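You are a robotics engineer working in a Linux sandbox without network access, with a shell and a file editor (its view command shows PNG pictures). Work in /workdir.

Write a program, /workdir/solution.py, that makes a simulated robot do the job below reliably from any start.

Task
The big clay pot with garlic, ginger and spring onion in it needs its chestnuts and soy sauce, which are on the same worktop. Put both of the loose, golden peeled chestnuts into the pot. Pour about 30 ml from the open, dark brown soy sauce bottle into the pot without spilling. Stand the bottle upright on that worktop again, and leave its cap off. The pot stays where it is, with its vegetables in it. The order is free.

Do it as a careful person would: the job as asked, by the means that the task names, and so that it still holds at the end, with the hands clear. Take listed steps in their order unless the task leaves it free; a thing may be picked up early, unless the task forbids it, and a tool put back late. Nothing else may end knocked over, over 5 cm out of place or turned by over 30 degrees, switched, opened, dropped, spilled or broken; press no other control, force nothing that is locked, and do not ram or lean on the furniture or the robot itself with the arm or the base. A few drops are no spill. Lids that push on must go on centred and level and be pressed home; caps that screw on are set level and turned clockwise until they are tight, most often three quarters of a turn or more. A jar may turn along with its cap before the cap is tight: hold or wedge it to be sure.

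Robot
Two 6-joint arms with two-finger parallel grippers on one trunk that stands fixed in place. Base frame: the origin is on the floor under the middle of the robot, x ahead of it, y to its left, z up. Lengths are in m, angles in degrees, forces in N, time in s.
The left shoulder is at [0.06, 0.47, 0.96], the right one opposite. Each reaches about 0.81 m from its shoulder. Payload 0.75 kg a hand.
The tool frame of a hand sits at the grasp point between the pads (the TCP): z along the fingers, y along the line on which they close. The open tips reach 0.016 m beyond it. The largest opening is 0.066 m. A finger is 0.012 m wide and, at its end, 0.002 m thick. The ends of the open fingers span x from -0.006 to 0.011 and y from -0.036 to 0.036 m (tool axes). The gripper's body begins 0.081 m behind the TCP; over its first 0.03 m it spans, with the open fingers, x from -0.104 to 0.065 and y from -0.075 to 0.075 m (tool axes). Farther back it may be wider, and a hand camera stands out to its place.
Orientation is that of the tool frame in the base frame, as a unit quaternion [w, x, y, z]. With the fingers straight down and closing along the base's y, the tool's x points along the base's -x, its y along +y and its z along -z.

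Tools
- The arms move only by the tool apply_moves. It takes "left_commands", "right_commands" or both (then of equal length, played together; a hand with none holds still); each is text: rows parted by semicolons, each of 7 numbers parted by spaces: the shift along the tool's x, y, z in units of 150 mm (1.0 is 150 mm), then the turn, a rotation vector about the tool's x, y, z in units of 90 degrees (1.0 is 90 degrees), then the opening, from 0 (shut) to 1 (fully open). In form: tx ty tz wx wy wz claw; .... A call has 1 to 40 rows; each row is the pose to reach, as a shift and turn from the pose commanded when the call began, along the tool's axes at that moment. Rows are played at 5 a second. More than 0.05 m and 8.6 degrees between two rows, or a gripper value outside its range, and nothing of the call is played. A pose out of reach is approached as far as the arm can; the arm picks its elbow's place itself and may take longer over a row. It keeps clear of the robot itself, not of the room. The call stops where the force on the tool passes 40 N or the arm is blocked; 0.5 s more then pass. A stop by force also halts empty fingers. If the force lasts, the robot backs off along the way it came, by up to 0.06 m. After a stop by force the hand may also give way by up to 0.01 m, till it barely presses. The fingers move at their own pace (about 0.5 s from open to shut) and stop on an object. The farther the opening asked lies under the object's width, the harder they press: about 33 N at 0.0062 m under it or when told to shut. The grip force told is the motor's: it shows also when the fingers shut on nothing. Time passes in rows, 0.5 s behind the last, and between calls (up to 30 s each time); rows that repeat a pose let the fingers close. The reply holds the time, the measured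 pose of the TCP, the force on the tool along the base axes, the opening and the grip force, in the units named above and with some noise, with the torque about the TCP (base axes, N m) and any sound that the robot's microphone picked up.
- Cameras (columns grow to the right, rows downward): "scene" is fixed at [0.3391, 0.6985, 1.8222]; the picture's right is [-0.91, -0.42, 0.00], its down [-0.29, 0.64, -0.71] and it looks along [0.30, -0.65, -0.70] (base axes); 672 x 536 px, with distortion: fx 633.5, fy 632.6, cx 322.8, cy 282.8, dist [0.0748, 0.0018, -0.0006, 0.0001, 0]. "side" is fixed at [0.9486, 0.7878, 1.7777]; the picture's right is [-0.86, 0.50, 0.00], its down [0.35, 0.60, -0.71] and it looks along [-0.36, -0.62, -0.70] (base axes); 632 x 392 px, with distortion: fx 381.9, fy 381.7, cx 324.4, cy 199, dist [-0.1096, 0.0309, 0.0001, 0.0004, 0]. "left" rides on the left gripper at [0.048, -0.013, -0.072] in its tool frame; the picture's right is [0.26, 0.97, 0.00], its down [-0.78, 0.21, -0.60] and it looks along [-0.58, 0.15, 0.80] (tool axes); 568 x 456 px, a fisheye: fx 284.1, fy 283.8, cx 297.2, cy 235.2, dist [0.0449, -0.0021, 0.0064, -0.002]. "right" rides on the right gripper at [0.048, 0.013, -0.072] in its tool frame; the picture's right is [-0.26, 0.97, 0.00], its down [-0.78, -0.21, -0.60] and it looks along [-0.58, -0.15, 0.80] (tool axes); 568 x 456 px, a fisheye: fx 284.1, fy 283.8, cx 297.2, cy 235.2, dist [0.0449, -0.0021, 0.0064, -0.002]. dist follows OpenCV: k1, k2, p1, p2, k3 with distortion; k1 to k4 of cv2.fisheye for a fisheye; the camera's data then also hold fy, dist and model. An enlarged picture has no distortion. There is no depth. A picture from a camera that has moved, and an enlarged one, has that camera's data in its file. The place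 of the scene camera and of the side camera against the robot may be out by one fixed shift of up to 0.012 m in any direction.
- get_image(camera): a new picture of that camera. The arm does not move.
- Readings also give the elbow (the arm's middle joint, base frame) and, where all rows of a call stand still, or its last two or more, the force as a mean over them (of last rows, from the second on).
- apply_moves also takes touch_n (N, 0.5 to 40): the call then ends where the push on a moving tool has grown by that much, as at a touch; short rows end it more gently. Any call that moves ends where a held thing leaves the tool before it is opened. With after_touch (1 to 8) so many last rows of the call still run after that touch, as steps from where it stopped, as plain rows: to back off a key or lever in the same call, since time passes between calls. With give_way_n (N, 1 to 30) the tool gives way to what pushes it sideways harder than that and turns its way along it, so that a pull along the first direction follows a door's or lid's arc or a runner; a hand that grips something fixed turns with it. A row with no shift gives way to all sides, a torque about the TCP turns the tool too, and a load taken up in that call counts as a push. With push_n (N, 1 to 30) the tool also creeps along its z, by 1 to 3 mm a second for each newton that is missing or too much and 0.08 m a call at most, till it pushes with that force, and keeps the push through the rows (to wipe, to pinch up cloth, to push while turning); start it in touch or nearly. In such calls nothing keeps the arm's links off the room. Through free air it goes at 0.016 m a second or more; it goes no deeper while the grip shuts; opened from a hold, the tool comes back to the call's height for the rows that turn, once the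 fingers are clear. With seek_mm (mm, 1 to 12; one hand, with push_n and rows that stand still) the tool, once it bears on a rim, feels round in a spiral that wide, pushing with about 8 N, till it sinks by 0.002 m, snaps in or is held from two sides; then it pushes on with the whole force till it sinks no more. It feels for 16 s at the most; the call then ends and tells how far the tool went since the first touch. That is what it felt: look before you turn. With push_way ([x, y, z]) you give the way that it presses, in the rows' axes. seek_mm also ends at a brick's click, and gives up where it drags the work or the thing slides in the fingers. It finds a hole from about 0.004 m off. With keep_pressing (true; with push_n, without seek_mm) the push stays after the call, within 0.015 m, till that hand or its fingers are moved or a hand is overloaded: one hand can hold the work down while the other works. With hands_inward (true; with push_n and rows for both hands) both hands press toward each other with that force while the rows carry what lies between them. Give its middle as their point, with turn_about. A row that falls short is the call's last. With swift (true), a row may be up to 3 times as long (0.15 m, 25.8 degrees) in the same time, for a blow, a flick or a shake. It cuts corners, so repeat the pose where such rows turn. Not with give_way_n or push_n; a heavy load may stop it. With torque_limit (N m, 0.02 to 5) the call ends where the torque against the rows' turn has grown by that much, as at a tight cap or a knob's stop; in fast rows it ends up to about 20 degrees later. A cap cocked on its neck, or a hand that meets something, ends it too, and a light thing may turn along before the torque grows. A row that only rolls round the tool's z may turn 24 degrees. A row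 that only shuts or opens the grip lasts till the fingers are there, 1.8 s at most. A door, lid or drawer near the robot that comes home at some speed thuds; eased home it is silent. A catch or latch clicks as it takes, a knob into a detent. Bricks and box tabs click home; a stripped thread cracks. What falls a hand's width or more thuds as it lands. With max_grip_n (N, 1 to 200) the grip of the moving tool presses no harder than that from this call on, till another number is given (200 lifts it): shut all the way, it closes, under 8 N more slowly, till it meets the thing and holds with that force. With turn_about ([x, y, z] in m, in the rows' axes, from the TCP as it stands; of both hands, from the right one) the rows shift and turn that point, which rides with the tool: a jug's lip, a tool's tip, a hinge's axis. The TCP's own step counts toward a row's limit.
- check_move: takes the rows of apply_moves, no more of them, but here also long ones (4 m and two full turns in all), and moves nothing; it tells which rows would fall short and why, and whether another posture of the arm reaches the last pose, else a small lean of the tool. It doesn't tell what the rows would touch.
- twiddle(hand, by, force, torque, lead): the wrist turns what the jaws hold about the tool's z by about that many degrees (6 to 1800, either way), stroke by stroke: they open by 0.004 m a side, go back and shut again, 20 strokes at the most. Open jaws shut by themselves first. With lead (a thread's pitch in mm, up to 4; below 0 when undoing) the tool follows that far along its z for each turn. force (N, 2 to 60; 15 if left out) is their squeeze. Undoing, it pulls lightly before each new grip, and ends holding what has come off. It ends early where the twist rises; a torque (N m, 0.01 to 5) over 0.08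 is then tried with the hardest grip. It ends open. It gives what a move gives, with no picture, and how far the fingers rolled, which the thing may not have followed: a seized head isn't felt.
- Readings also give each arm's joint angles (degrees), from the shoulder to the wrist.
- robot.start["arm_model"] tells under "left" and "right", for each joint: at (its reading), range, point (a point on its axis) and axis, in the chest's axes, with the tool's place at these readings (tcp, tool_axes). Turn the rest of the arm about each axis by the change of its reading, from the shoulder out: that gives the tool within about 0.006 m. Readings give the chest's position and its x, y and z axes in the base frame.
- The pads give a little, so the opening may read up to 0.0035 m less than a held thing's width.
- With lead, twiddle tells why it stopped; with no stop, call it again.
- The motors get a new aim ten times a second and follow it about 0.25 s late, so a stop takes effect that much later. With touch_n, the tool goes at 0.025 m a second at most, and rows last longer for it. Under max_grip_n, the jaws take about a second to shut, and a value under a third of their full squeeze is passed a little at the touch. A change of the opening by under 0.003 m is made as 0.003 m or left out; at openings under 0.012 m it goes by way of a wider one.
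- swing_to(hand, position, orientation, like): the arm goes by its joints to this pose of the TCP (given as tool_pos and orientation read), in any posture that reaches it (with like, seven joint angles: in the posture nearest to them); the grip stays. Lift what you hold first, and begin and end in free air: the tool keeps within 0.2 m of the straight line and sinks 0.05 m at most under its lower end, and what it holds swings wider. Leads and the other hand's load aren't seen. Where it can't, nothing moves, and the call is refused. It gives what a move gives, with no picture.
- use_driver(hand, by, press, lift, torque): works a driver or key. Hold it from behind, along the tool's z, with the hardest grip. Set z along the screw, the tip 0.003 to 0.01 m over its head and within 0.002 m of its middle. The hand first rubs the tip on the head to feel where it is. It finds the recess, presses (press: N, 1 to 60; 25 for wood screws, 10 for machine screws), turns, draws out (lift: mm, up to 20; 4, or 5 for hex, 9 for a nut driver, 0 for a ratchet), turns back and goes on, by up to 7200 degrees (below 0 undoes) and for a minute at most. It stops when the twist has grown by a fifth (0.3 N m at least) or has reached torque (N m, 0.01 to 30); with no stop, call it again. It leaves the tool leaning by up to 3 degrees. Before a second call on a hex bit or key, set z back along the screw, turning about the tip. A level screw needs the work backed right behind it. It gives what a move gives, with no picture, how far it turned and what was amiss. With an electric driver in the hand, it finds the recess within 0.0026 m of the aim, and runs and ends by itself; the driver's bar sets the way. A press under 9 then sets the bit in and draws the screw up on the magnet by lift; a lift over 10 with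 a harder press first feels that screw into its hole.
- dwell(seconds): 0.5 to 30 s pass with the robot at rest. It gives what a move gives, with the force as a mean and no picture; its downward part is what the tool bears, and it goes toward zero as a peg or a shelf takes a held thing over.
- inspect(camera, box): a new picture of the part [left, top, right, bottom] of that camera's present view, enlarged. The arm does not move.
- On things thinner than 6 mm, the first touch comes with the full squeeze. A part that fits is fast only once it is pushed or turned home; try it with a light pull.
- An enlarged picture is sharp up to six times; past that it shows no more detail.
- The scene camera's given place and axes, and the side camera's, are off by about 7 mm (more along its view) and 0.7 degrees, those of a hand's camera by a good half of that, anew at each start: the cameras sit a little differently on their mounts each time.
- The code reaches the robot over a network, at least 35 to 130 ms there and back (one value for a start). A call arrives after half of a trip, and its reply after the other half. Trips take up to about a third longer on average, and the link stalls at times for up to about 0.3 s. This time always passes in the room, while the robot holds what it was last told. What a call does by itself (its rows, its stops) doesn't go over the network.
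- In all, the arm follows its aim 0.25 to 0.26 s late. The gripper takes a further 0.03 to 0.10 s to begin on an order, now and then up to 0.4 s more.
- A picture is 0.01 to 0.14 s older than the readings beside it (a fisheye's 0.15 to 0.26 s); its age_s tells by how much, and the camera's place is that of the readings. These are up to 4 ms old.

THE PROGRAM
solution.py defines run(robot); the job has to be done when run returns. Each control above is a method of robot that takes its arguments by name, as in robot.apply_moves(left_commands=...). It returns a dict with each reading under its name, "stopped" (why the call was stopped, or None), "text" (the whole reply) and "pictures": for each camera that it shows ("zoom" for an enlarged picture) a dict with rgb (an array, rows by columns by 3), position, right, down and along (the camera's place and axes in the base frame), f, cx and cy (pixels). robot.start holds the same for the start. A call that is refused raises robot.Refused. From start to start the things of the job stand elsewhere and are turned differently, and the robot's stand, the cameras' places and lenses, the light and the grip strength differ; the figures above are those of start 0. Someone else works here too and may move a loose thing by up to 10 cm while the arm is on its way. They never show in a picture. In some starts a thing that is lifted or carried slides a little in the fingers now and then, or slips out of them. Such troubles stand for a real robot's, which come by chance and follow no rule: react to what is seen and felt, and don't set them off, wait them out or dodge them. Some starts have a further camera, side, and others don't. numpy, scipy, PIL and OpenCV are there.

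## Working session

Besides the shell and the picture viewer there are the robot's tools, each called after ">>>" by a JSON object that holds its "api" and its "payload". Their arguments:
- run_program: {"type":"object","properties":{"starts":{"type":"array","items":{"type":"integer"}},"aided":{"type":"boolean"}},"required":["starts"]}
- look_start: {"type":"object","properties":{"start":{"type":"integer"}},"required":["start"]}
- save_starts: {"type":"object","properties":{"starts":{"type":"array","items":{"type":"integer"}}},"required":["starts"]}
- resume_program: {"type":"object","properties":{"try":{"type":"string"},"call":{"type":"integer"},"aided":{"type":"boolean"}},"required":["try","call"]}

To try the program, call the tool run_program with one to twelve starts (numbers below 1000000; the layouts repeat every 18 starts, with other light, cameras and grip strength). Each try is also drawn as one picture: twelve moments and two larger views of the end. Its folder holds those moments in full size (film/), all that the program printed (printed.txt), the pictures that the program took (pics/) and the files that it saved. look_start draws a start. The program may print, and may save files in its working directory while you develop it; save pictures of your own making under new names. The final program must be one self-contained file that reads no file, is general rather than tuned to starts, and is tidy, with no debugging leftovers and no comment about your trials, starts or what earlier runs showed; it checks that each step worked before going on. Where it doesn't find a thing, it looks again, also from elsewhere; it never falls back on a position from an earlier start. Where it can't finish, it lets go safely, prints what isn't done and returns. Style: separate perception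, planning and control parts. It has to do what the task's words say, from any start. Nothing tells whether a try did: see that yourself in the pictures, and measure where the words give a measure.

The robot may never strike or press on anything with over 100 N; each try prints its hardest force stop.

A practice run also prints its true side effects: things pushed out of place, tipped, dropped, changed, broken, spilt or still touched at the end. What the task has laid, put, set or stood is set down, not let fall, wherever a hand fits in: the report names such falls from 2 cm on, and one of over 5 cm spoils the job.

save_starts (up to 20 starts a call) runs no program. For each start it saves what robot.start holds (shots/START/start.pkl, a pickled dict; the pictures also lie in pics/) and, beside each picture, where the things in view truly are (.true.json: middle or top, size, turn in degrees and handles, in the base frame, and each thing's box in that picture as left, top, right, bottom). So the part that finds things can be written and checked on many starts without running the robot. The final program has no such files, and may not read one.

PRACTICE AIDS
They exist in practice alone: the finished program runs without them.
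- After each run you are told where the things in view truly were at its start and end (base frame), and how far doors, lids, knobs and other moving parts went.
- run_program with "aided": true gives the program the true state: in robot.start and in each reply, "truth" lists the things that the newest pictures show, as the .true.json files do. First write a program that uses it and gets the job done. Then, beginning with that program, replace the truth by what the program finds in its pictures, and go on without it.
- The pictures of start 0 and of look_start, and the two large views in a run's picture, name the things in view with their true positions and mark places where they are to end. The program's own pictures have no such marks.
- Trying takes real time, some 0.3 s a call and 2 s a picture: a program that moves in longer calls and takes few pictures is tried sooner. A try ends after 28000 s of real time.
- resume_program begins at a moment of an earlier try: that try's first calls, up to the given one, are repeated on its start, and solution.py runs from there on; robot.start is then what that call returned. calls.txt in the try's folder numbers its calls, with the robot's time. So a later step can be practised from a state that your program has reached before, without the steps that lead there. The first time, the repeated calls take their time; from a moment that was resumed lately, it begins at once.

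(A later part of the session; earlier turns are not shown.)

```bash
cd /workdir && cat src/5_job.py
```

```text
# ======================================================================================
# The job
# ======================================================================================

NUTS, NUT_OPENING, NUT_FORCE = 2, 0.056, 14
DOSE, DOSE_SLACK = 30.0, 5.0
FULLEST, ML_PER_DEGREE = 220.0, 13.6
SURVEYS = (22, 8, 34)
LEANS = (-6, -3, 0, 3, 6)

Grip = namedtuple("Grip", "bottle pose aim swivel pitch")     # how the standing bottle was taken


class Worktop:
    """What both parts of the job share: the arms, the pot and the ways to look and to withdraw."""

    def __init__(self, robot):
        self.troubles = (Trouble, robot.Refused)
        self.arms = [Arm(robot, "left"), Arm(robot, "right")]
        fixed = [find_pot(Camera(picture)) for name, picture in robot.start["pictures"].items()
                 if name in ("scene", "side")]
        pot, score = max(fixed, key=lambda item: item[1])
        for arm in self.arms:
            arm.pot = Body(pot.foot, UP) if score > 0.6 else None

    def other(self, arm):
        return self.arms[arm is self.arms[0]]

    def attempt(self, step, *arguments, times=3):
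        """Runs a step till it goes through; False if it never does."""
        for _ in range(times):
            try:
                step(*arguments)
                return True
            except self.troubles as trouble:
                print(trouble)
        return False

    @staticmethod
    def see_pot(arm, camera):
        """Levels an arm and its picture by the pot's rim; False where the rim isn't clear."""
        pot, score = find_pot(camera, LEANS)
        if score < 0.5 or angle_between(pot.axis, UP) > 11:
            return False
        arm.pot = arm.level(pot, camera)
        return True

    @staticmethod
    def see_pot_near(arm):
        camera = arm.look()
        pot, score = refind_pot(camera, arm.pot)
        if score > 0.38:
            arm.pot = arm.level(pot, camera)

    def survey(self, arm, inward):
        """A picture of an arm's side of the worktop, or None where the pot is still unknown."""
        arm.opening = FULL_OPENING if arm.mount_score == 0 else 0
        arm.move(survey_pose(arm.kin, inward))
        if arm.opening:
            arm.look_and_calibrate()
            arm.set_jaws(0)
        camera = arm.look()
        return camera if self.see_pot(arm, camera) or arm.pot else None

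    def face_pot(self, arm):
        """Looks at the pot from straight before it, for its place as this hand will meet it."""
        for back in (0.2, 0.25, 0.16):
            arm.move(plan_pot_view(arm.kin, arm.pot, back))
            if self.see_pot(arm, arm.look()):
                return
        raise Trouble("the pot's rim is not clear to see")

    def withdraw(self, arm):
        """Takes a hand up, out of the way of everything on the worktop."""
        if arm.pose.p[2] < WORKTOP + 0.17:
            self.attempt(lambda: arm.move(raised(arm.kin, arm.pose.p, WORKTOP + 0.23), step=0.02))

    def park(self):
        for arm in self.arms:
            if arm.opening > 0 or arm.width < 0.01:
                self.withdraw(arm)
                self.attempt(arm.move, arm.home)


class Chestnuts:
    """Takes the loose chestnuts one by one and lays them on the floor of the pot."""

    def __init__(self, worktop):
        self.worktop = worktop
        self.spots = []                    # where those in the pot lie, from its middle
        self.radius = None                 # of the one in hand
        self.refuge = {}                   # for each arm, a pose in which it could let go of that

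    def do(self):
        """Returns what is left undone."""
        arms = self.worktop.arms
        for _ in range(5 * NUTS):
            try:
                holder = next((arm for arm in arms if self.holds(arm)), None)
                if holder is None:
                    found = self.search(SURVEYS if len(self.spots) < NUTS else SURVEYS[:1])
                    if found is None:
                        break
                    holder = self.pick(*found)
                self.deliver(holder)
            except self.worktop.troubles as trouble:
                print("chestnut:", trouble)
                for arm in arms:
                    self.worktop.withdraw(arm)
        for arm in filter(self.holds, arms):
            self.worktop.attempt(self.let_go, arm)
            self.worktop.withdraw(arm)
        missing = NUTS - len(self.spots)
        return ["%d chestnut(s) not laid in the pot" % missing] if missing > 0 else []

    @staticmethod
    def holds(arm):
        return arm.opening == 0 and 0.016 < arm.width < 0.044

    def let_go(self, arm):
        """The last resort: takes a chestnut down to where it can rest, and opens the hand."""
        goal = self.refuge[arm]
        arm.move(raised(arm.kin, goal.p, WORKTOP + 0.23))
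        arm.settle(goal.shifted(UP * 0.04), 0.006, 2)
        arm.settle(goal, 0.004, 3, step=0.008)
        arm.set_jaws(arm.width + 0.016)
        arm.move(goal.backed(0.06), step=0.015)

    def search(self, surveys):
        for inward in surveys:
            for arm in self.worktop.arms:
                camera = self.worktop.survey(arm, inward)
                nuts = find_nuts(camera, arm.pot) if camera else []
                for nut in sorted(nuts, key=lambda p: np.linalg.norm(p - arm.kin.shoulder)):
                    if self.grasp_axes(arm, nut, nuts) is not None:
                        return arm, nut, nuts
        return None

    @staticmethod
    def grasp_axes(arm, nut, nuts):
        others = [other for other in nuts if other is not nut]
        return plan_nut_grasp(arm.kin, nut, NUT_OPENING, others, arm.pot)

    def pick(self, arm, nut, nuts):
        arm.opening = FULL_OPENING
        for _ in range(3):
            axes = self.grasp_axes(arm, nut, nuts)
            require(axes is not None, "no free way to it")
            arm.move(pose_with(NUT_IN_HAND, nut, axes).backed(0.12))
            nuts, expected = find_nuts(arm.look_and_calibrate(), arm.pot), nut
            require(nuts, "it is gone from its place")
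            nut = min(nuts, key=lambda p: np.linalg.norm(p - expected))
            if np.linalg.norm(nut - expected) < 0.025:
                break
        arm.opening = NUT_OPENING
        self.refuge[arm] = pose_with(NUT_IN_HAND, nut, axes)
        self.radius = self.take(arm, nut, axes, NUT_IN_HAND, (0.11, 0.06, 0.03), 0.015, (0.017, 0.003))
        arm.move(arm.pose.backed(0.04), raised(arm.kin, nut, nut[2] + 0.2), step=0.025)
        require(self.holds(arm), "it slipped in the lift")
        return arm

    def take(self, arm, nut, axes, seat, stages, doubt, size, giver=None):
        """Closes in on a chestnut along the tool, aiming anew at each stage, and grips it.

        `seat` is its place in the hand and `size` its radius with the doubt about that.  In
        a giver's hand it creeps along with that hand.  Returns its radius as it was seen.
        """
        guess, sightings, gate = nut, [], 2 * doubt
        anchor = giver.pose.p if giver else None
        creep = np.zeros(3)
        for back in (*stages, 0, 0, 0):
            goal = pose_with(seat, nut + creep, axes).backed(back)
            arm.settle(goal, *((0.004, 2) if back > 0.04 else (0.0025, 3)))
            if giver:
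                giver.read(arm.reply)
                require(self.holds(giver), "it slipped from the giving hand")
                creep = giver.pose.p - anchor
            camera = arm.look()
            blob = nut_blob(camera, nut + creep, gate)
            require(blob, "it is not where the hand is going")
            sightings.append((camera.position - creep, blob))
            nut, radius = locate_nut(sightings, guess, doubt, *size)
            gate = 0.02
            miss = abs(arm.pose.to_tool(nut + creep) - seat)
            if back == 0 and (miss < [0.0035, 0.004, 0.005]).all():
                break
        arm.set_jaws(0, NUT_FORCE)
        require(self.holds(arm), "the fingers missed it")
        return radius

    def deliver(self, arm):
        other = self.worktop.other(arm)
        if other.pot is None or other.mount_score == 0:
            self.worktop.survey(other, SURVEYS[0])
        own, theirs = (plan_nut_release(a.kin, a.pot, self.spots)[2] for a in (arm, other))
        if self.holds(other) or own < 0.003 and theirs > own + 0.004:
            self.hand_over(arm, other)
            arm = other
        self.lay_down(arm)

    def hand_over(self, giver, taker):
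        giving, taking = plan_hand_over(giver.kin, taker.kin, giver.pot)
        between = taker.pot.foot - giver.pot.foot
        self.refuge[taker] = plan_nut_release(taker.kin, taker.pot, self.spots)[0]
        if not self.holds(taker):
            taker.opening = NUT_OPENING
            taker.move(taking.shifted(between).backed(0.14))
            giver.move(giving)
            giver.settle(giving, 0.008, 2)
            require(self.holds(giver), "it slipped on the way to the other hand")
            self.take(taker, giver.pose.to_base(NUT_IN_HAND) + between, taking.R, NUT_HANDED,
                      (0.13, 0.07, 0.035), 0.03, (self.radius, 0.0015), giver)
        giver.set_jaws(giver.width + 0.018)
        giver.nudge(-0.07 * giver.aim.R[:, 2])
        giver.move(survey_pose(giver.kin, SURVEYS[0]))
        taker.read(giver.reply)
        require(self.holds(taker), "it slipped from the other hand")

    def lay_down(self, arm):
        self.worktop.face_pot(arm)
        goal = plan_nut_release(arm.kin, arm.pot, self.spots)[0]
        back = -0.04 * heading(arm.kin.azimuth(goal.p))
        over = arm.kin.steepest(at_height(goal.p + back, arm.pot.foot[2] + 0.15), 60, arm.kin.FAR)
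        arm.move(over)
        arm.settle(over, 0.008, 1)
        self.worktop.see_pot_near(arm)
        goal, spot, _ = plan_nut_release(arm.kin, arm.pot, self.spots)
        near = arm.kin.steepest(goal.p + UP * 0.04 + back / 4, 65, arm.kin.FAR)
        arm.settle(near, 0.004, 3)
        arm.settle(goal, 0.004, 2, step=0.008)
        require(self.holds(arm), "it slipped over the pot")
        require(arm.pose.p[2] < goal.p[2] + 0.02, "the hand does not get down to the pot's floor")
        arm.set_jaws(arm.width + 0.016)
        self.spots.append(spot)
        arm.move(near, over, plan_pot_view(arm.kin, arm.pot, 0.2), step=0.02)


class Sauce:
    """Pours by the tilt past the first drops, and measures the result on the standing bottle."""

    def __init__(self, worktop):
        self.worktop = worktop
        self.filled, self.poured = None, 0.0
        self.held = None                   # the bottle in the tool frame

    def do(self):
        """Returns what is left undone."""
        arm = bottle = None
        for _ in range(10):
            try:
                if bottle is None:
                    arm, bottle = self.search()
                bottle, volume = self.gauge(arm, bottle)
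                if volume:
                    self.filled = self.filled or volume + self.poured
                    self.poured = self.filled - volume
                if self.poured > DOSE - DOSE_SLACK:
                    print("about %.0f ml of sauce poured" % self.poured)
                    return []
                bottle = self.serve(arm, bottle)
            except self.worktop.troubles as trouble:
                print("sauce:", trouble)
                bottle = None
                if arm and self.holds(arm):
                    return ["the bottle is not stood back in its place"]
                for hand in self.worktop.arms:
                    self.worktop.withdraw(hand)
        return ["the sauce, of which about %.0f ml is poured" % self.poured]

    def search(self):
        for inward in SURVEYS:
            for arm in reversed(self.worktop.arms):
                camera = self.worktop.survey(arm, inward)
                if camera:
                    tiles = plan_bottle_search(arm.kin, arm.pot, 0.06)
                    bottle, score = find_bottle(camera, tiles, 0.06)
                    if score > 0.55:
                        self.worktop.face_pot(arm)
                        return arm, Body(bottle.foot, UP)
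        raise Trouble("the bottle is not to be seen")

    @staticmethod
    def see(arm, bottle, span):
        camera = arm.look_and_calibrate()
        found, score = refind_bottle(camera, bottle, span)
        require(score > 0.48 and angle_between(found.axis, UP) < 8,
                "the bottle is not where the hand is going")
        return arm.level(found, camera), camera

    def gauge(self, arm, bottle):
        """The standing bottle and the volume in it; None for that unless two views agree on it."""
        arm.opening, levels = FULL_OPENING, []
        for height in (0.27, 0.245, 0.295, 0.225):
            arm.move(plan_level_view(arm.kin, bottle, height))
            bottle, camera = self.see(arm, bottle, 0.03)
            close = arm.enlarge(camera, bottle_corners(bottle, camera.position))
            fitted = Edges(close).fit_body(bottle_outline, bottle, 0.03, (8, 6, 4, 3, 2, 1.5, 1))[0]
            level = sauce_level(close, fitted)
            if level:
                agreeing = [other for other in levels if abs(other - level) < 0.0013]
                if agreeing:
                    return bottle, volume_at(np.mean(agreeing + [level]))
                levels.append(level)
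        return bottle, None

    def serve(self, arm, bottle):
        """Takes the bottle, pours what is missing and stands it back."""
        watcher = self.worktop.other(arm)
        watcher.opening = FULL_OPENING
        self.worktop.face_pot(watcher)
        watcher.move(plan_stream_view(watcher.kin, watcher.pot))
        self.worktop.see_pot_near(watcher)
        grip = self.grasp(arm, bottle)
        try:
            self.lift(arm, grip)
            self.pour(arm, watcher)
        finally:
            self.worktop.attempt(self.stand, arm, grip)
        require(not self.holds(arm), "the bottle is still in the hand")
        return grip.bottle

    def grasp(self, arm, bottle):
        plan = plan_bottle_grasp(arm.kin, bottle, arm.pot)
        require(plan, "no free way to the bottle")
        swivel, pitch = plan
        arm.move(bottle_pose(arm.kin, bottle, swivel, 45, 0.1, 0.14))
        bottle = self.see(arm, bottle, 0.03)[0]
        try:
            for back, span, within in ((0.085, 0.03, 0.004), (0.045, 0.012, 0.002),
                                       (-0.005, 0.006, 0.003)):
                arm.settle(bottle_pose(arm.kin, bottle, swivel, pitch, back), within, 3)
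                bottle = self.see(arm, bottle, span)[0]
        except Trouble:
            self.draw_off(arm, bottle, swivel, pitch)
            raise
        arm.set_jaws(0, 200)
        self.held = Body(arm.pose.to_tool(bottle.foot) * [1, 0, 1], arm.pose.R.T @ UP)
        return Grip(bottle, arm.pose, arm.aim, swivel, pitch)

    @staticmethod
    def draw_off(arm, bottle, swivel, pitch):
        arm.move(bottle_pose(arm.kin, bottle, swivel, pitch, 0.085), step=0.015)
        arm.move(bottle_pose(arm.kin, bottle, swivel, 45, 0.1, 0.14))

    @staticmethod
    def holds(arm):
        """Whether the fingers are on the bottle at all, be it by the neck."""
        return arm.opening == 0 and arm.width > 0.015

    def see_held(self, arm):
        held, score = refind_held(arm.look(), arm.pose, self.held)
        if score > 0.45:
            self.held = held
        return score > 0.45

    def check_held(self, arm):
        """Raises Trouble unless the bottle is seen to sit well in the hand."""
        require(self.holds(arm), "the bottle slipped from the fingers")
        require(self.see_held(arm) or self.see_held(arm), "the bottle is not clear to see in the hand")
        require(grip_height(self.held) < GRIP_HEIGHT + 0.02, "the bottle slid down in the fingers")

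    def lift(self, arm, grip):
        require(arm.width > 0.044, "the fingers missed the bottle")
        arm.follow(grip.aim.shifted(UP * 0.06), step=0.012)
        self.check_held(arm)
        arm.settle(plan_carry(arm.kin, grip.pose), 0.012, 3)
        self.check_held(arm)

    def pour(self, arm, watcher):
        """Brings the bottle over the pot, tilted to just short of running, and doses from there."""
        brim = tilt_keeping((self.filled or FULLEST) - self.poured)
        arm.settle(plan_pour(arm.kin, self.held, arm.pot, 55, 0.22), 0.02, 1)
        self.check_held(arm)
        goal = plan_pour(arm.kin, self.held, arm.pot, brim - 10, 0.18)
        arm.settle(goal, 0.006, 3, step=0.01)
        self.check_held(arm)
        mouth = goal.to_base(self.held.foot + self.held.axis * BOTTLE_HEIGHT)
        meter = FlowMeter(watcher, mouth + watcher.pot.foot - arm.pot.foot)
        try:
            tilt = self.tip(arm, brim - 2.5 - tilt_of(arm.pose, self.held), rows=8)
            while not (first := meter.burst(arm.reply["t"], DOSE - self.poured)):
                require(tilt < brim + (5 if self.filled else 10), "no sauce comes")
                tilt = self.tip(arm, 0.5)
            self.poured += first
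            self.dose(arm, meter, tilt)
        finally:
            self.tip(arm, -8)

    def tip(self, arm, angle, rows=1):
        arm.roll(-arm.kin.inward * angle, rows)
        return tilt_of(arm.pose, self.held)

    def dose(self, arm, meter, tilt):
        """Past the first drops each degree frees the same amount; the meter guards against more."""
        for _ in range(12):
            missing = DOSE - self.poured
            if missing < 2.5:
                break
            before, tilt = tilt, max(tilt, self.tip(arm, min(missing / ML_PER_DEGREE, 0.5)))
            freed = ML_PER_DEGREE * (tilt - before)
            most = missing if freed > missing + 2 else 1.5 * (missing + 3)
            seen = meter.burst(arm.reply["t"], most)
            self.poured += min(max(freed, seen / 1.5 - 3), missing)

    def stand(self, arm, grip):
        """Brings the bottle back upright to where it stood, lets go and draws the hand off."""
        if self.holds(arm) and tilt_of(arm.pose, self.held) > 55:
            arm.settle(plan_pour(arm.kin, self.held, arm.pot, 50, 0.23), 0.02, 1)
        if self.holds(arm) and arm.pose.p[2] > grip.pose.p[2] + 0.09:
            arm.settle(plan_carry(arm.kin, grip.pose), 0.02, 2)
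            self.see_held(arm)
            arm.settle(plan_stand(arm.kin, self.held, grip).shifted(UP * 0.055), 0.01, 1)
        if self.holds(arm):
            self.see_held(arm)
            down = plan_stand(arm.kin, self.held, grip)
            if arm.pose.p[2] > down.p[2] + 0.03:
                arm.settle(down.shifted(UP * 0.022), 0.005, 2, step=0.008)
            arm.set_down(down)
        if arm.opening == 0:
            arm.set_jaws(FULL_OPENING)
        if arm.pose.p[2] < grip.pose.p[2] + 0.12:
            self.draw_off(arm, grip.bottle, grip.swivel, grip.pitch)


def run(robot):
    worktop = Worktop(robot)
    undone = Chestnuts(worktop).do() + Sauce(worktop).do()
    worktop.park()
    print("Not done: " + "; ".join(undone) if undone else "Done.")
```

```bash
cd /workdir && cat src/0_geom.py src/3_plan.py src/4_ctrl.py
```

```text
"""Puts the two chestnuts into the clay pot and pours about 30 ml of soy sauce after them.

Lengths are in m, angles in degrees and volumes in ml.  The parts are geometry,
perception (pictures to places), planning (places to poses), control (poses to
moves) and the job, which ties them together and checks every step.
"""
import warnings
from collections import namedtuple

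import cv2
import numpy as np
from scipy.optimize import least_squares
from scipy.spatial.transform import Rotation

# ======================================================================================
# Sizes of the things, and geometry
# ======================================================================================

UP = np.array([0.0, 0.0, 1.0])
WORKTOP = 0.91
FULL_OPENING = 0.066

RIM_RADIUS, RIM_HEIGHT = 0.145, 0.095      # where the pot's pale inside meets its dark lip
NUT_HEIGHT = 0.011                         # of a chestnut's middle over what it lies on
BOTTLE_HEIGHT = 0.188
BOTTLE_WALL = np.array([[0.027, 0.005], [0.0269, 0.109], [0.0256, 0.116],
                        [0.0128, 0.1527], [0.0129, 0.186]])          # radius, height
LABEL_EDGES = (0.0293, 0.0873, 0.0984)
SAUCE_RADIUS = 0.0259


class Trouble(Exception):
    """A step did not work."""


def require(condition, complaint):
    if not condition:
        raise Trouble(complaint)


def unit(v):
    return v / np.linalg.norm(v, axis=-1, keepdims=True)


def turn(rotation_vector):
    return Rotation.from_rotvec(rotation_vector).as_matrix()


def turn_between(a, b):
    """The least rotation that takes direction a to direction b."""
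    normal = np.cross(a, b)
    size = np.linalg.norm(normal) + 1e-12
    return turn(normal / size * np.arctan2(size, a @ b))


def angle_between(a, b):
    return np.degrees(np.arccos(np.clip(unit(a) @ unit(b), -1, 1)))


def across(axis, toward=(0.8, 0.6, 0.0)):
    """Two directions at right angles to an axis, the first as near to `toward` as may be."""
    first = unit(toward - (axis @ toward) * axis)
    return first, np.cross(axis, first)


def heading(yaw):
    return np.array([np.cos(np.radians(yaw)), np.sin(np.radians(yaw)), 0.0])


def bearing(v):
    return np.degrees(np.arctan2(v[1], v[0]))


def at_height(p, z):
    return np.array([p[0], p[1], z])


def tool_axes(yaw, pitch, roll=0.0):
    """Axes of a tool that points toward `yaw`, `pitch` below level, camera underneath."""
    level = np.array([[0.0, 0.0, 1.0], [0.0, 1.0, 0.0], [-1.0, 0.0, 0.0]])
    return Rotation.from_euler("ZYX", [yaw, pitch, roll], degrees=True).as_matrix() @ level


class Pose(namedtuple("Pose", "p R")):
    """Place and axes of a tool."""

    def to_base(self, points):
        return self.p + np.asarray(points) @ self.R.T

    def to_tool(self, points):
        return (np.asarray(points) - self.p) @ self.R

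    def shifted(self, shift):
        return Pose(self.p + shift, self.R)

    def backed(self, distance):
        return self.shifted(-distance * self.R[:, 2])


def pose_with(point, place, axes):
    """The pose with these axes that brings a point of the tool frame to a place."""
    return Pose(place - axes @ point, axes)


Body = namedtuple("Body", "foot axis")     # a round thing: middle of its foot, and its axis


PAD = 0.0025                               # tool x of the pads' middle
NUT_IN_HAND = np.array([PAD, 0.0, 0.011])
NUT_HANDED = np.array([PAD, 0.0, 0.006])   # from another hand it is taken a little deeper
LENS = np.array([0.048, 0.0, -0.072])
GRIP_HEIGHT = 0.078                        # where the bottle is held, over its foot
POT_SECTION = [(0, 9), (75, 9), (87, 15), (110, 35), (125, 60), (135, 85), (145, 98), (156, 98),
               (155, 85), (142, 45), (115, 10), (95, 0), (0, 0)]     # radius, height in mm
HANDLE_SECTION = [(150, 80), (178, 84), (178, 110), (150, 105)]


def distance_map(*sections):
    """Signed distance from a round thing, by height (rows) and radius (columns) in mm."""
    solid = np.zeros((500, 800), np.uint8)
    for section in sections:
        cv2.fillPoly(solid, [np.array(section, np.int32)], 1)
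    return (cv2.distanceTransform(1 - solid, cv2.DIST_L2, 5)
            - cv2.distanceTransform(solid, cv2.DIST_L2, 5)) / 1000


BOWL, BOWL_WITH_HANDLES = distance_map(POT_SECTION), distance_map(POT_SECTION, HANDLE_SECTION)


def gap_to_pot(points, pot, shape=BOWL_WITH_HANDLES):
    offset = (points - pot.foot) * 1000
    return shape[np.clip(offset[:, 2], 0, 499).astype(int),
                 np.clip(np.hypot(offset[:, 0], offset[:, 1]), 0, 799).astype(int)].min()


def finger_points(opening):
    """Points on the outside of the fingers (tool frame)."""
    sections = ((0.016, -0.003, 0.008, 0.002), (0.0, -0.006, 0.012, 0.007),
                (-0.024, -0.01, 0.018, 0.015), (-0.055, -0.02, 0.03, 0.024))
    return np.array([[x, sign * (opening / 2 + thick), z] for z, low, high, thick in sections
                     for x in (low, high) for sign in (-1, 1)])


def palm_points(side):
    """Points on the outside of a gripper's rail, camera, bracket and wrist (tool frame)."""
    lens = 0.013 if side == "right" else -0.013
    boxes = (((-0.02, 0.025), (-0.075, -0.04, 0, 0.04, 0.075), (-0.078, -0.1)),
             ((0.045, 0.066), (lens - 0.016, lens + 0.016), (-0.07, -0.097)),
             ((-0.06, -0.11), (-0.03, 0.03), (-0.085, -0.13)),
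             ((-0.033, 0, 0.033), (-0.033, 0, 0.033), (-0.12, -0.14, -0.16, -0.18, -0.2)))
    return np.array([[x, y, z] for xs, ys, zs in boxes for x in xs for y in ys for z in zs])


def hand_points(side, opening):
    return np.vstack([finger_points(opening), palm_points(side)])


def survey_pose(kin, inward):
    """High over an arm's own side of the worktop, `inward` degrees toward the other arm."""
    return kin.in_plane(kin.shoulder + heading(kin.inward * inward) * 0.4 + UP * 0.31, 60)


def raised(kin, p, z):
    """A pose at height z over p, or nearer the shoulder where p is too far out for that."""
    reach = min(np.linalg.norm((p - kin.shoulder)[:2]), 0.66)
    return kin.steepest(at_height(kin.shoulder + heading(kin.azimuth(p)) * reach, z), 65)


def plan_nut_grasp(kin, nut, opening, others, pot):
    """Tool axes that take a chestnut from above, clear of the pot and the other one."""
    best, best_merit = None, -np.inf
    for swivel in range(-75, 76, 15):
        for pitch in range(70, 34, -5):
            axes = tool_axes(kin.azimuth(nut) + swivel, pitch)
            way = [pose_with(NUT_IN_HAND, nut, axes).backed(d) for d in (0, 0.03, 0.06, 0.1)]
            if max(kin.extension(pose) for pose in way) > kin.EASY + 0.008:
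                continue
            points = np.vstack([pose.to_base(hand_points(kin.side, opening)) for pose in way])
            gap = min([gap_to_pot(points, pot) - 0.008]
                      + [np.linalg.norm(points - other, axis=1).min() - 0.019 for other in others])
            merit = min(gap, 0.014) + 0.0002 * pitch - 0.00004 * abs(swivel)
            if gap > 0 and merit > best_merit:
                best, best_merit = axes, merit
    return best


def plan_pot_view(kin, pot, back):
    return kin.steepest(pot.foot - heading(kin.azimuth(pot.foot)) * back + UP * 0.28, 47)


def plan_nut_release(kin, pot, taken):
    """The pose that sets a chestnut on the pot's floor, away from `taken`, and its clearance."""
    ahead = heading(kin.azimuth(pot.foot))
    best, best_merit = None, -np.inf
    for along in np.arange(-0.04, 0.021, 0.01):
        for aside in (-0.026, 0.026):
            spot = ahead * along + np.cross(UP, ahead) * aside
            if any(np.linalg.norm(spot - other) < 0.044 for other in taken):
                continue
            for height in np.arange(0.033, 0.06, 0.004):
                place = pot.foot + spot + UP * height
                axes = kin.steepest(place - ahead * 0.007 + UP * 0.007, 65, kin.FAR).R
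                pose = pose_with(NUT_IN_HAND, place, axes)
                gap = gap_to_pot(pose.to_base(palm_points(kin.side)), pot, BOWL)
                merit = 2 * min(gap, 0.009) + 0.2 * gap - height
                if merit > best_merit:
                    best, best_merit = (pose, spot, gap), merit
    return best


def plan_hand_over(giver, taker, pot):
    """Poses in which two hands meet crosswise over the pot, tips toward each other."""
    place = np.array([pot.foot[0] - 0.085, pot.foot[1] / 2, pot.foot[2] + 0.3])
    pairs = [(pose_with(NUT_IN_HAND, place, tool_axes(giver.inward * yaw, 5, giver.inward * 90)),
              pose_with(NUT_HANDED, place, tool_axes(taker.inward * (144 - yaw), 5)))
             for yaw in range(64, 81, 2)]
    return min(pairs, key=lambda pair: max(giver.extension(pair[0]), taker.extension(pair[1])))


def plan_bottle_search(kin, pot, tile):
    """Middles of the tiles of worktop on an arm's side of the pot that the arm can reach."""
    feet = [pot.foot + [x, -kin.inward * y, 0] for x in np.arange(-0.14, 0.3, tile)
            for y in np.arange(0, 0.6, tile)]
    return [foot for foot in feet if np.linalg.norm(foot - pot.foot) > RIM_RADIUS
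            and np.linalg.norm(foot - kin.shoulder) < 0.8]


def bottle_pose(kin, bottle, swivel, pitch, back=-0.005, height=GRIP_HEIGHT):
    """A pose that faces a standing bottle, `back` before its axis and `height` over its foot."""
    yaw = kin.azimuth(bottle.foot) + swivel
    return pose_with([PAD, 0, 0], bottle.foot + UP * height - heading(yaw) * back,
                     tool_axes(yaw, pitch))


def plan_bottle_grasp(kin, bottle, pot):
    """Swivel and pitch of a grasp from the side that keeps the hand clear of the pot."""
    best, best_merit = None, -np.inf
    for swivel in (0, 15, 25, 35, 45):
        for pitch in (15, 22, 30):
            way = [bottle_pose(kin, bottle, kin.inward * swivel, pitch, back)
                   for back in np.arange(-0.005, 0.09, 0.015)]
            gap = gap_to_pot(np.vstack([pose.to_base(hand_points(kin.side, FULL_OPENING))
                                        for pose in way]), pot)
            merit = min(gap, 0.008) - 0.00015 * (swivel + 2 * pitch) - 0.003 * bool(swivel)
            if kin.extension(way[0]) < kin.FAR and gap > -0.002 and merit > best_merit:
                best, best_merit = (kin.inward * swivel, pitch), merit
    return best


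def plan_level_view(kin, bottle, height):
    """As steeply over the bottle as may be, with its foot still in the hand camera's view."""
    ahead = heading(kin.azimuth(bottle.foot))
    for back in np.arange(0.065, 0.2, 0.005):
        pose = kin.steepest(bottle.foot - ahead * back + UP * height, 68)
        x, _, z = pose.to_tool(bottle.foot - ahead * 0.027) - LENS
        if np.degrees(np.arctan2(x, z)) < 9:
            break
    return pose


def plan_carry(kin, grip):
    """High enough over the pose of the grip for the bottle's foot to clear the pot."""
    yaw = bearing(grip.R[:, 2])
    for back in np.arange(0, 0.1, 0.01):
        pose = Pose(grip.p + UP * 0.16 - heading(yaw) * back, tool_axes(yaw, 30))
        if kin.extension(pose) < 0.56:
            break
    return pose


def plan_stand(kin, held, grip):
    """The pose that stands the bottle upright where it was, however it now sits in the hand."""
    axes = turn_between(grip.pose.R @ held.axis, UP) @ grip.pose.R
    return pose_with(held.foot, grip.bottle.foot, axes)


def tilt_of(pose, held):
    return angle_between(pose.R @ held.axis, UP)


def plan_pour(kin, held, pot, tilt, height):
    """The pose that tilts the held bottle over the pot by a roll, with the hand at `height`."""
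    ahead = heading(kin.azimuth(pot.foot))
    rolled = [Pose(None, tool_axes(bearing(ahead) - kin.inward * 30, 18, -kin.inward * roll))
              for roll in np.arange(0, 125, 0.5)]
    level, wanted = (min(rolled, key=lambda pose: abs(tilt_of(pose, held) - angle))
                     for angle in (85, tilt))
    mouth = level.R @ (held.foot + held.axis * BOTTLE_HEIGHT)
    for short in np.arange(0.035, 0.066, 0.005):
        spot = pot.foot - ahead * short - at_height(level.R @ held.axis, 0) * 0.02
        pose = Pose(at_height(spot - mouth, pot.foot[2] + height), wanted.R)
        if kin.extension(pose) < 0.555:
            break
    return pose


def plan_stream_view(kin, pot):
    return kin.in_plane(pot.foot - heading(kin.azimuth(pot.foot)) * 0.27 + UP * 0.215, 31)


def volume_kept(tilt):
    """How much sauce a bottle keeps when it stays at this tilt."""
    step, lean = 0.001, np.radians(min(tilt, 89.9))
    heights = np.arange(0.0015, BOTTLE_HEIGHT, step)
    radii = np.interp(heights, BOTTLE_WALL[:, 1], BOTTLE_WALL[:, 0]) - 0.0011
    depth = (BOTTLE_HEIGHT - heights) / np.tan(lean) - radii[-1]
    wet = np.arccos(np.clip(-depth / radii, -1, 1))
    return 1e6 * step * (radii ** 2 * (wet - np.sin(wet) * np.cos(wet))).sum()


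def tilt_keeping(volume):
    tilts = np.arange(89.9, 55, -0.5)
    return np.interp(volume, [volume_kept(tilt) for tilt in tilts], tilts)


def volume_at(level):
    return 1e6 * np.pi * SAUCE_RADIUS ** 2 * (level - 0.001)


# ======================================================================================
# Control
# ======================================================================================

class Arm:
    """One arm: `aim` is the pose it was told, `pose` its reading put right by what it has seen."""

    def __init__(self, robot, side):
        self.robot, self.side = robot, side
        self.kin = Kinematics(robot.start, side)
        self.tilt = np.eye(3)              # how the hand lies against its reading, about the wrist
        self.mount_error, self.mount_score = np.zeros(3), 0.0
        self.pot = None                    # the pot as this arm last saw it
        self.read(robot.start)
        self.home = self.pose
        self.adopt_reading()
        self.opening = min(self.width, FULL_OPENING)

    def read(self, reply):
        self.reply = reply
        w, x, y, z = reply[self.side + "_orientation"]
        self.reading = Pose(np.array(reply[self.side + "_tool_pos"]),
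                            Rotation.from_quat([x, y, z, w]).as_matrix())
        self.width = reply[self.side + "_grip_width"]
        mirror = 1 if self.side == "right" else -1
        angles = np.radians(reply[self.side + "_joint angles"])
        self.q_read = angles[[0, 1, 3, 4, 5, 6]] * [mirror, 1, 1, mirror, 1, mirror]
        return reply

    @property
    def pose(self):
        return self.kin.about_wrist(self.reading, self.tilt)

    def adopt_reading(self):
        self.aim, self.q = self.reading, self.kin.joints(self.reading, self.q_read)

    def send(self, joint_rows, **options):
        """Sends joint rows as tool rows; returns why they were stopped, if they were."""
        for first in range(0, len(joint_rows), 40):
            batch = joint_rows[first:first + 40]
            poses = [self.kin.pose(q) for q in batch]
            rows = [np.r_[self.aim.to_tool(pose.p) / 0.15,
                          Rotation.from_matrix(self.aim.R.T @ pose.R).as_rotvec() / (np.pi / 2),
                          self.opening / FULL_OPENING] for pose in poses]
            text = ";".join(" ".join("%.5f" % v for v in row) for row in rows)
            reply = self.read(self.robot.apply_moves(**{self.side + "_commands": text}, **options))
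            if reply["stopped"]:
                self.adopt_reading()
                return reply["stopped"]
            self.aim, self.q = poses[-1], batch[-1]
        return None

    def play(self, joint_rows, **options):
        """Plays joint rows to their end, or raises Trouble."""
        for _ in range(4):
            stopped = self.send(joint_rows, **options)
            if not stopped:
                return
            # With the elbow nearly straight, the joints' friction alone reads as a great force.
            if "force" not in stopped or self.q_read[2] > np.radians(55):
                break
            nearest = np.abs(np.array(joint_rows) - self.q).sum(1).argmin()
            rejoin = self.kin.path(self.q, [self.kin.pose(joint_rows[nearest])], 0.008, 3.0)
            joint_rows = [*rejoin, *joint_rows[nearest + 1:]]
        raise Trouble("the %s arm %s" % (self.side, stopped))

    def follow(self, *aims, step=0.035, swing=7.0):
        self.play(self.kin.path(self.q, aims, step, swing))

    def calmed(self, aim, goal):
        """A straight wrist would whirl round to follow a small turn out of the arm's plane."""
        if abs(self.kin.swivel(goal)) < 0.5 and abs(self.kin.joints(aim, self.q)[4]) < 0.45:
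            return Pose(aim.p, turn(-UP * np.radians(self.kin.swivel(aim))) @ aim.R)
        return aim

    def move(self, *goals, **pace):
        self.follow(*(self.calmed(self.kin.about_wrist(goal, self.tilt.T), goal)
                      for goal in goals), **pace)

    def correction(self, goal, gain=1.0):
        """The aim that makes up for the difference between the hand's pose and a goal."""
        pose = self.pose
        p = self.aim.p + gain * (goal.p - pose.p)
        p[2] = max(p[2], self.reading.p[2] + goal.p[2] - pose.p[2] - 0.009)    # never lean down
        return self.calmed(Pose(p, self.aim.R @ pose.R.T @ goal.R), goal)

    def settle(self, goal, within=0.002, tries=4, step=0.015):
        """Steps toward a goal till the soft joints have really got there; returns the miss."""
        gain, miss = 1.0, np.linalg.norm(goal.p - self.pose.p)
        for _ in range(tries):
            self.follow(self.correction(goal, gain), step=step, swing=4.0)
            before, miss = miss, np.linalg.norm(goal.p - self.pose.p)
            if miss < within:
                break
            gain = 1.8 if 0.6 * before < miss < 0.008 else 1.0
        return miss

    def set_down(self, goal):
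        """Sinks toward a goal, and a little past it, till what the hand holds bears on something."""
        for _ in range(24):
            above = self.pose.p[2] - goal.p[2]
            if self.reading.p[2] - self.aim.p[2] > 0.009 or above < -0.012:
                return
            aim = self.correction(goal, 0.5) if above > 0.008 else self.aim
            self.follow(Pose(at_height(aim.p, self.aim.p[2] - 0.007), aim.R), step=0.008)
        raise Trouble("the %s hand does not get down" % self.side)

    def nudge(self, shift, step=0.015):
        self.follow(self.calmed(self.aim.shifted(shift), self.aim), step=step)

    def set_jaws(self, opening, force=None):
        self.opening = float(np.clip(opening, 0, FULL_OPENING))
        self.play([self.q], **({"max_grip_n": force} if force else {}))

    def roll(self, angle, rows=1):
        """Turns the last joint alone."""
        self.play([self.q + np.r_[np.zeros(5), np.radians(angle) * row / rows]
                   for row in range(1, rows + 1)])

    def view(self, picture):
        camera = Camera(picture)
        camera.position = camera.position + self.reading.R @ self.mount_error
        camera.swing(self.reading.backed(self.kin.HAND).p, self.tilt)
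        return camera

    def look(self):
        return self.view(self.robot.get_image(camera=self.side)["pictures"][self.side])

    def enlarge(self, camera, points):
        """An enlarged picture of the part of this hand's view that holds the points."""
        reply = self.robot.inspect(camera=self.side, box=camera.box(points))
        return self.view(reply["pictures"]["zoom"])

    def look_and_calibrate(self):
        """A picture; till that is sure, it also measures the camera's place by the open fingertips."""
        camera = self.look()
        if self.mount_score < 0.75 and self.width > FULL_OPENING - 0.001:
            camera.position = camera.position - self.pose.R @ self.mount_error
            error, score = mount_error(camera, self.pose, self.width)
            if score > max(self.mount_score, 0.5):
                self.mount_error, self.mount_score = error, score
            camera.position = camera.position + self.pose.R @ self.mount_error
        return camera

    def level(self, body, camera):
        """Takes a standing thing's axis for the true vertical; returns the thing as it then lies."""
        extra, wrist = turn_between(body.axis, UP), self.reading.backed(self.kin.HAND).p
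        self.tilt = extra @ self.tilt
        camera.swing(wrist, extra)
        return Body(wrist + extra @ (body.foot - wrist), UP)


class FlowMeter:
    """Tells roughly how much sauce a hand at rest sees fall from the bottle's mouth."""

    RATE = 1.6                             # ml a second for each mm of the stream's thickness
    DROP, TRICKLE = 0.12, 0.4              # thicknesses: of one drop, and of a stream that is ending
    MOVE_TIME, STOP_TIME = 0.7, 0.5        # s: of a move of one row, and till a stream is stopped

    def __init__(self, watcher, mouth):
        self.watcher, self.wide = watcher, watcher.look()
        self.box = [at_height(mouth, watcher.pot.foot[2]) + [x, y, z]
                    for x in (-0.05, 0.05) for y in (-0.05, 0.05) for z in (0.02, 0.15)]
        self.watch = StreamWatch(self.glance(), watcher.pot, mouth)
        require(self.watch.height > 20, "the way of the stream is not clear to see")
        self.calls, self.marks = 0, []

    def glance(self):
        return self.watcher.enlarge(self.wide, self.box)

    def period(self, time):
        """The time from picture to picture, by the robot's time after each move."""
        self.marks.append((time - len(self.marks) * self.MOVE_TIME, self.calls + len(self.marks)))
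        seconds, calls = np.subtract(self.marks[-1], self.marks[0])
        return max(seconds / calls, 0.05) if calls else 0.12

    def burst(self, time, most):
        """What falls after a move that ended at `time`, till it ceases or `most` is as good as out."""
        period, seen = self.period(time), []
        second = int(np.clip(round(1 / period), 5, 12))
        while len(seen) < 6 * second:
            seen.append(self.watch.thickness(self.glance()))
            latest = np.sum(seen[-second:]) / second
            amount = self.RATE * (np.sum(seen) * period + latest * self.STOP_TIME)
            if amount > most or len(seen) >= second and latest < self.TRICKLE:
                break
        self.calls += len(seen)
        return amount if max(seen) > self.DROP else 0.0
```

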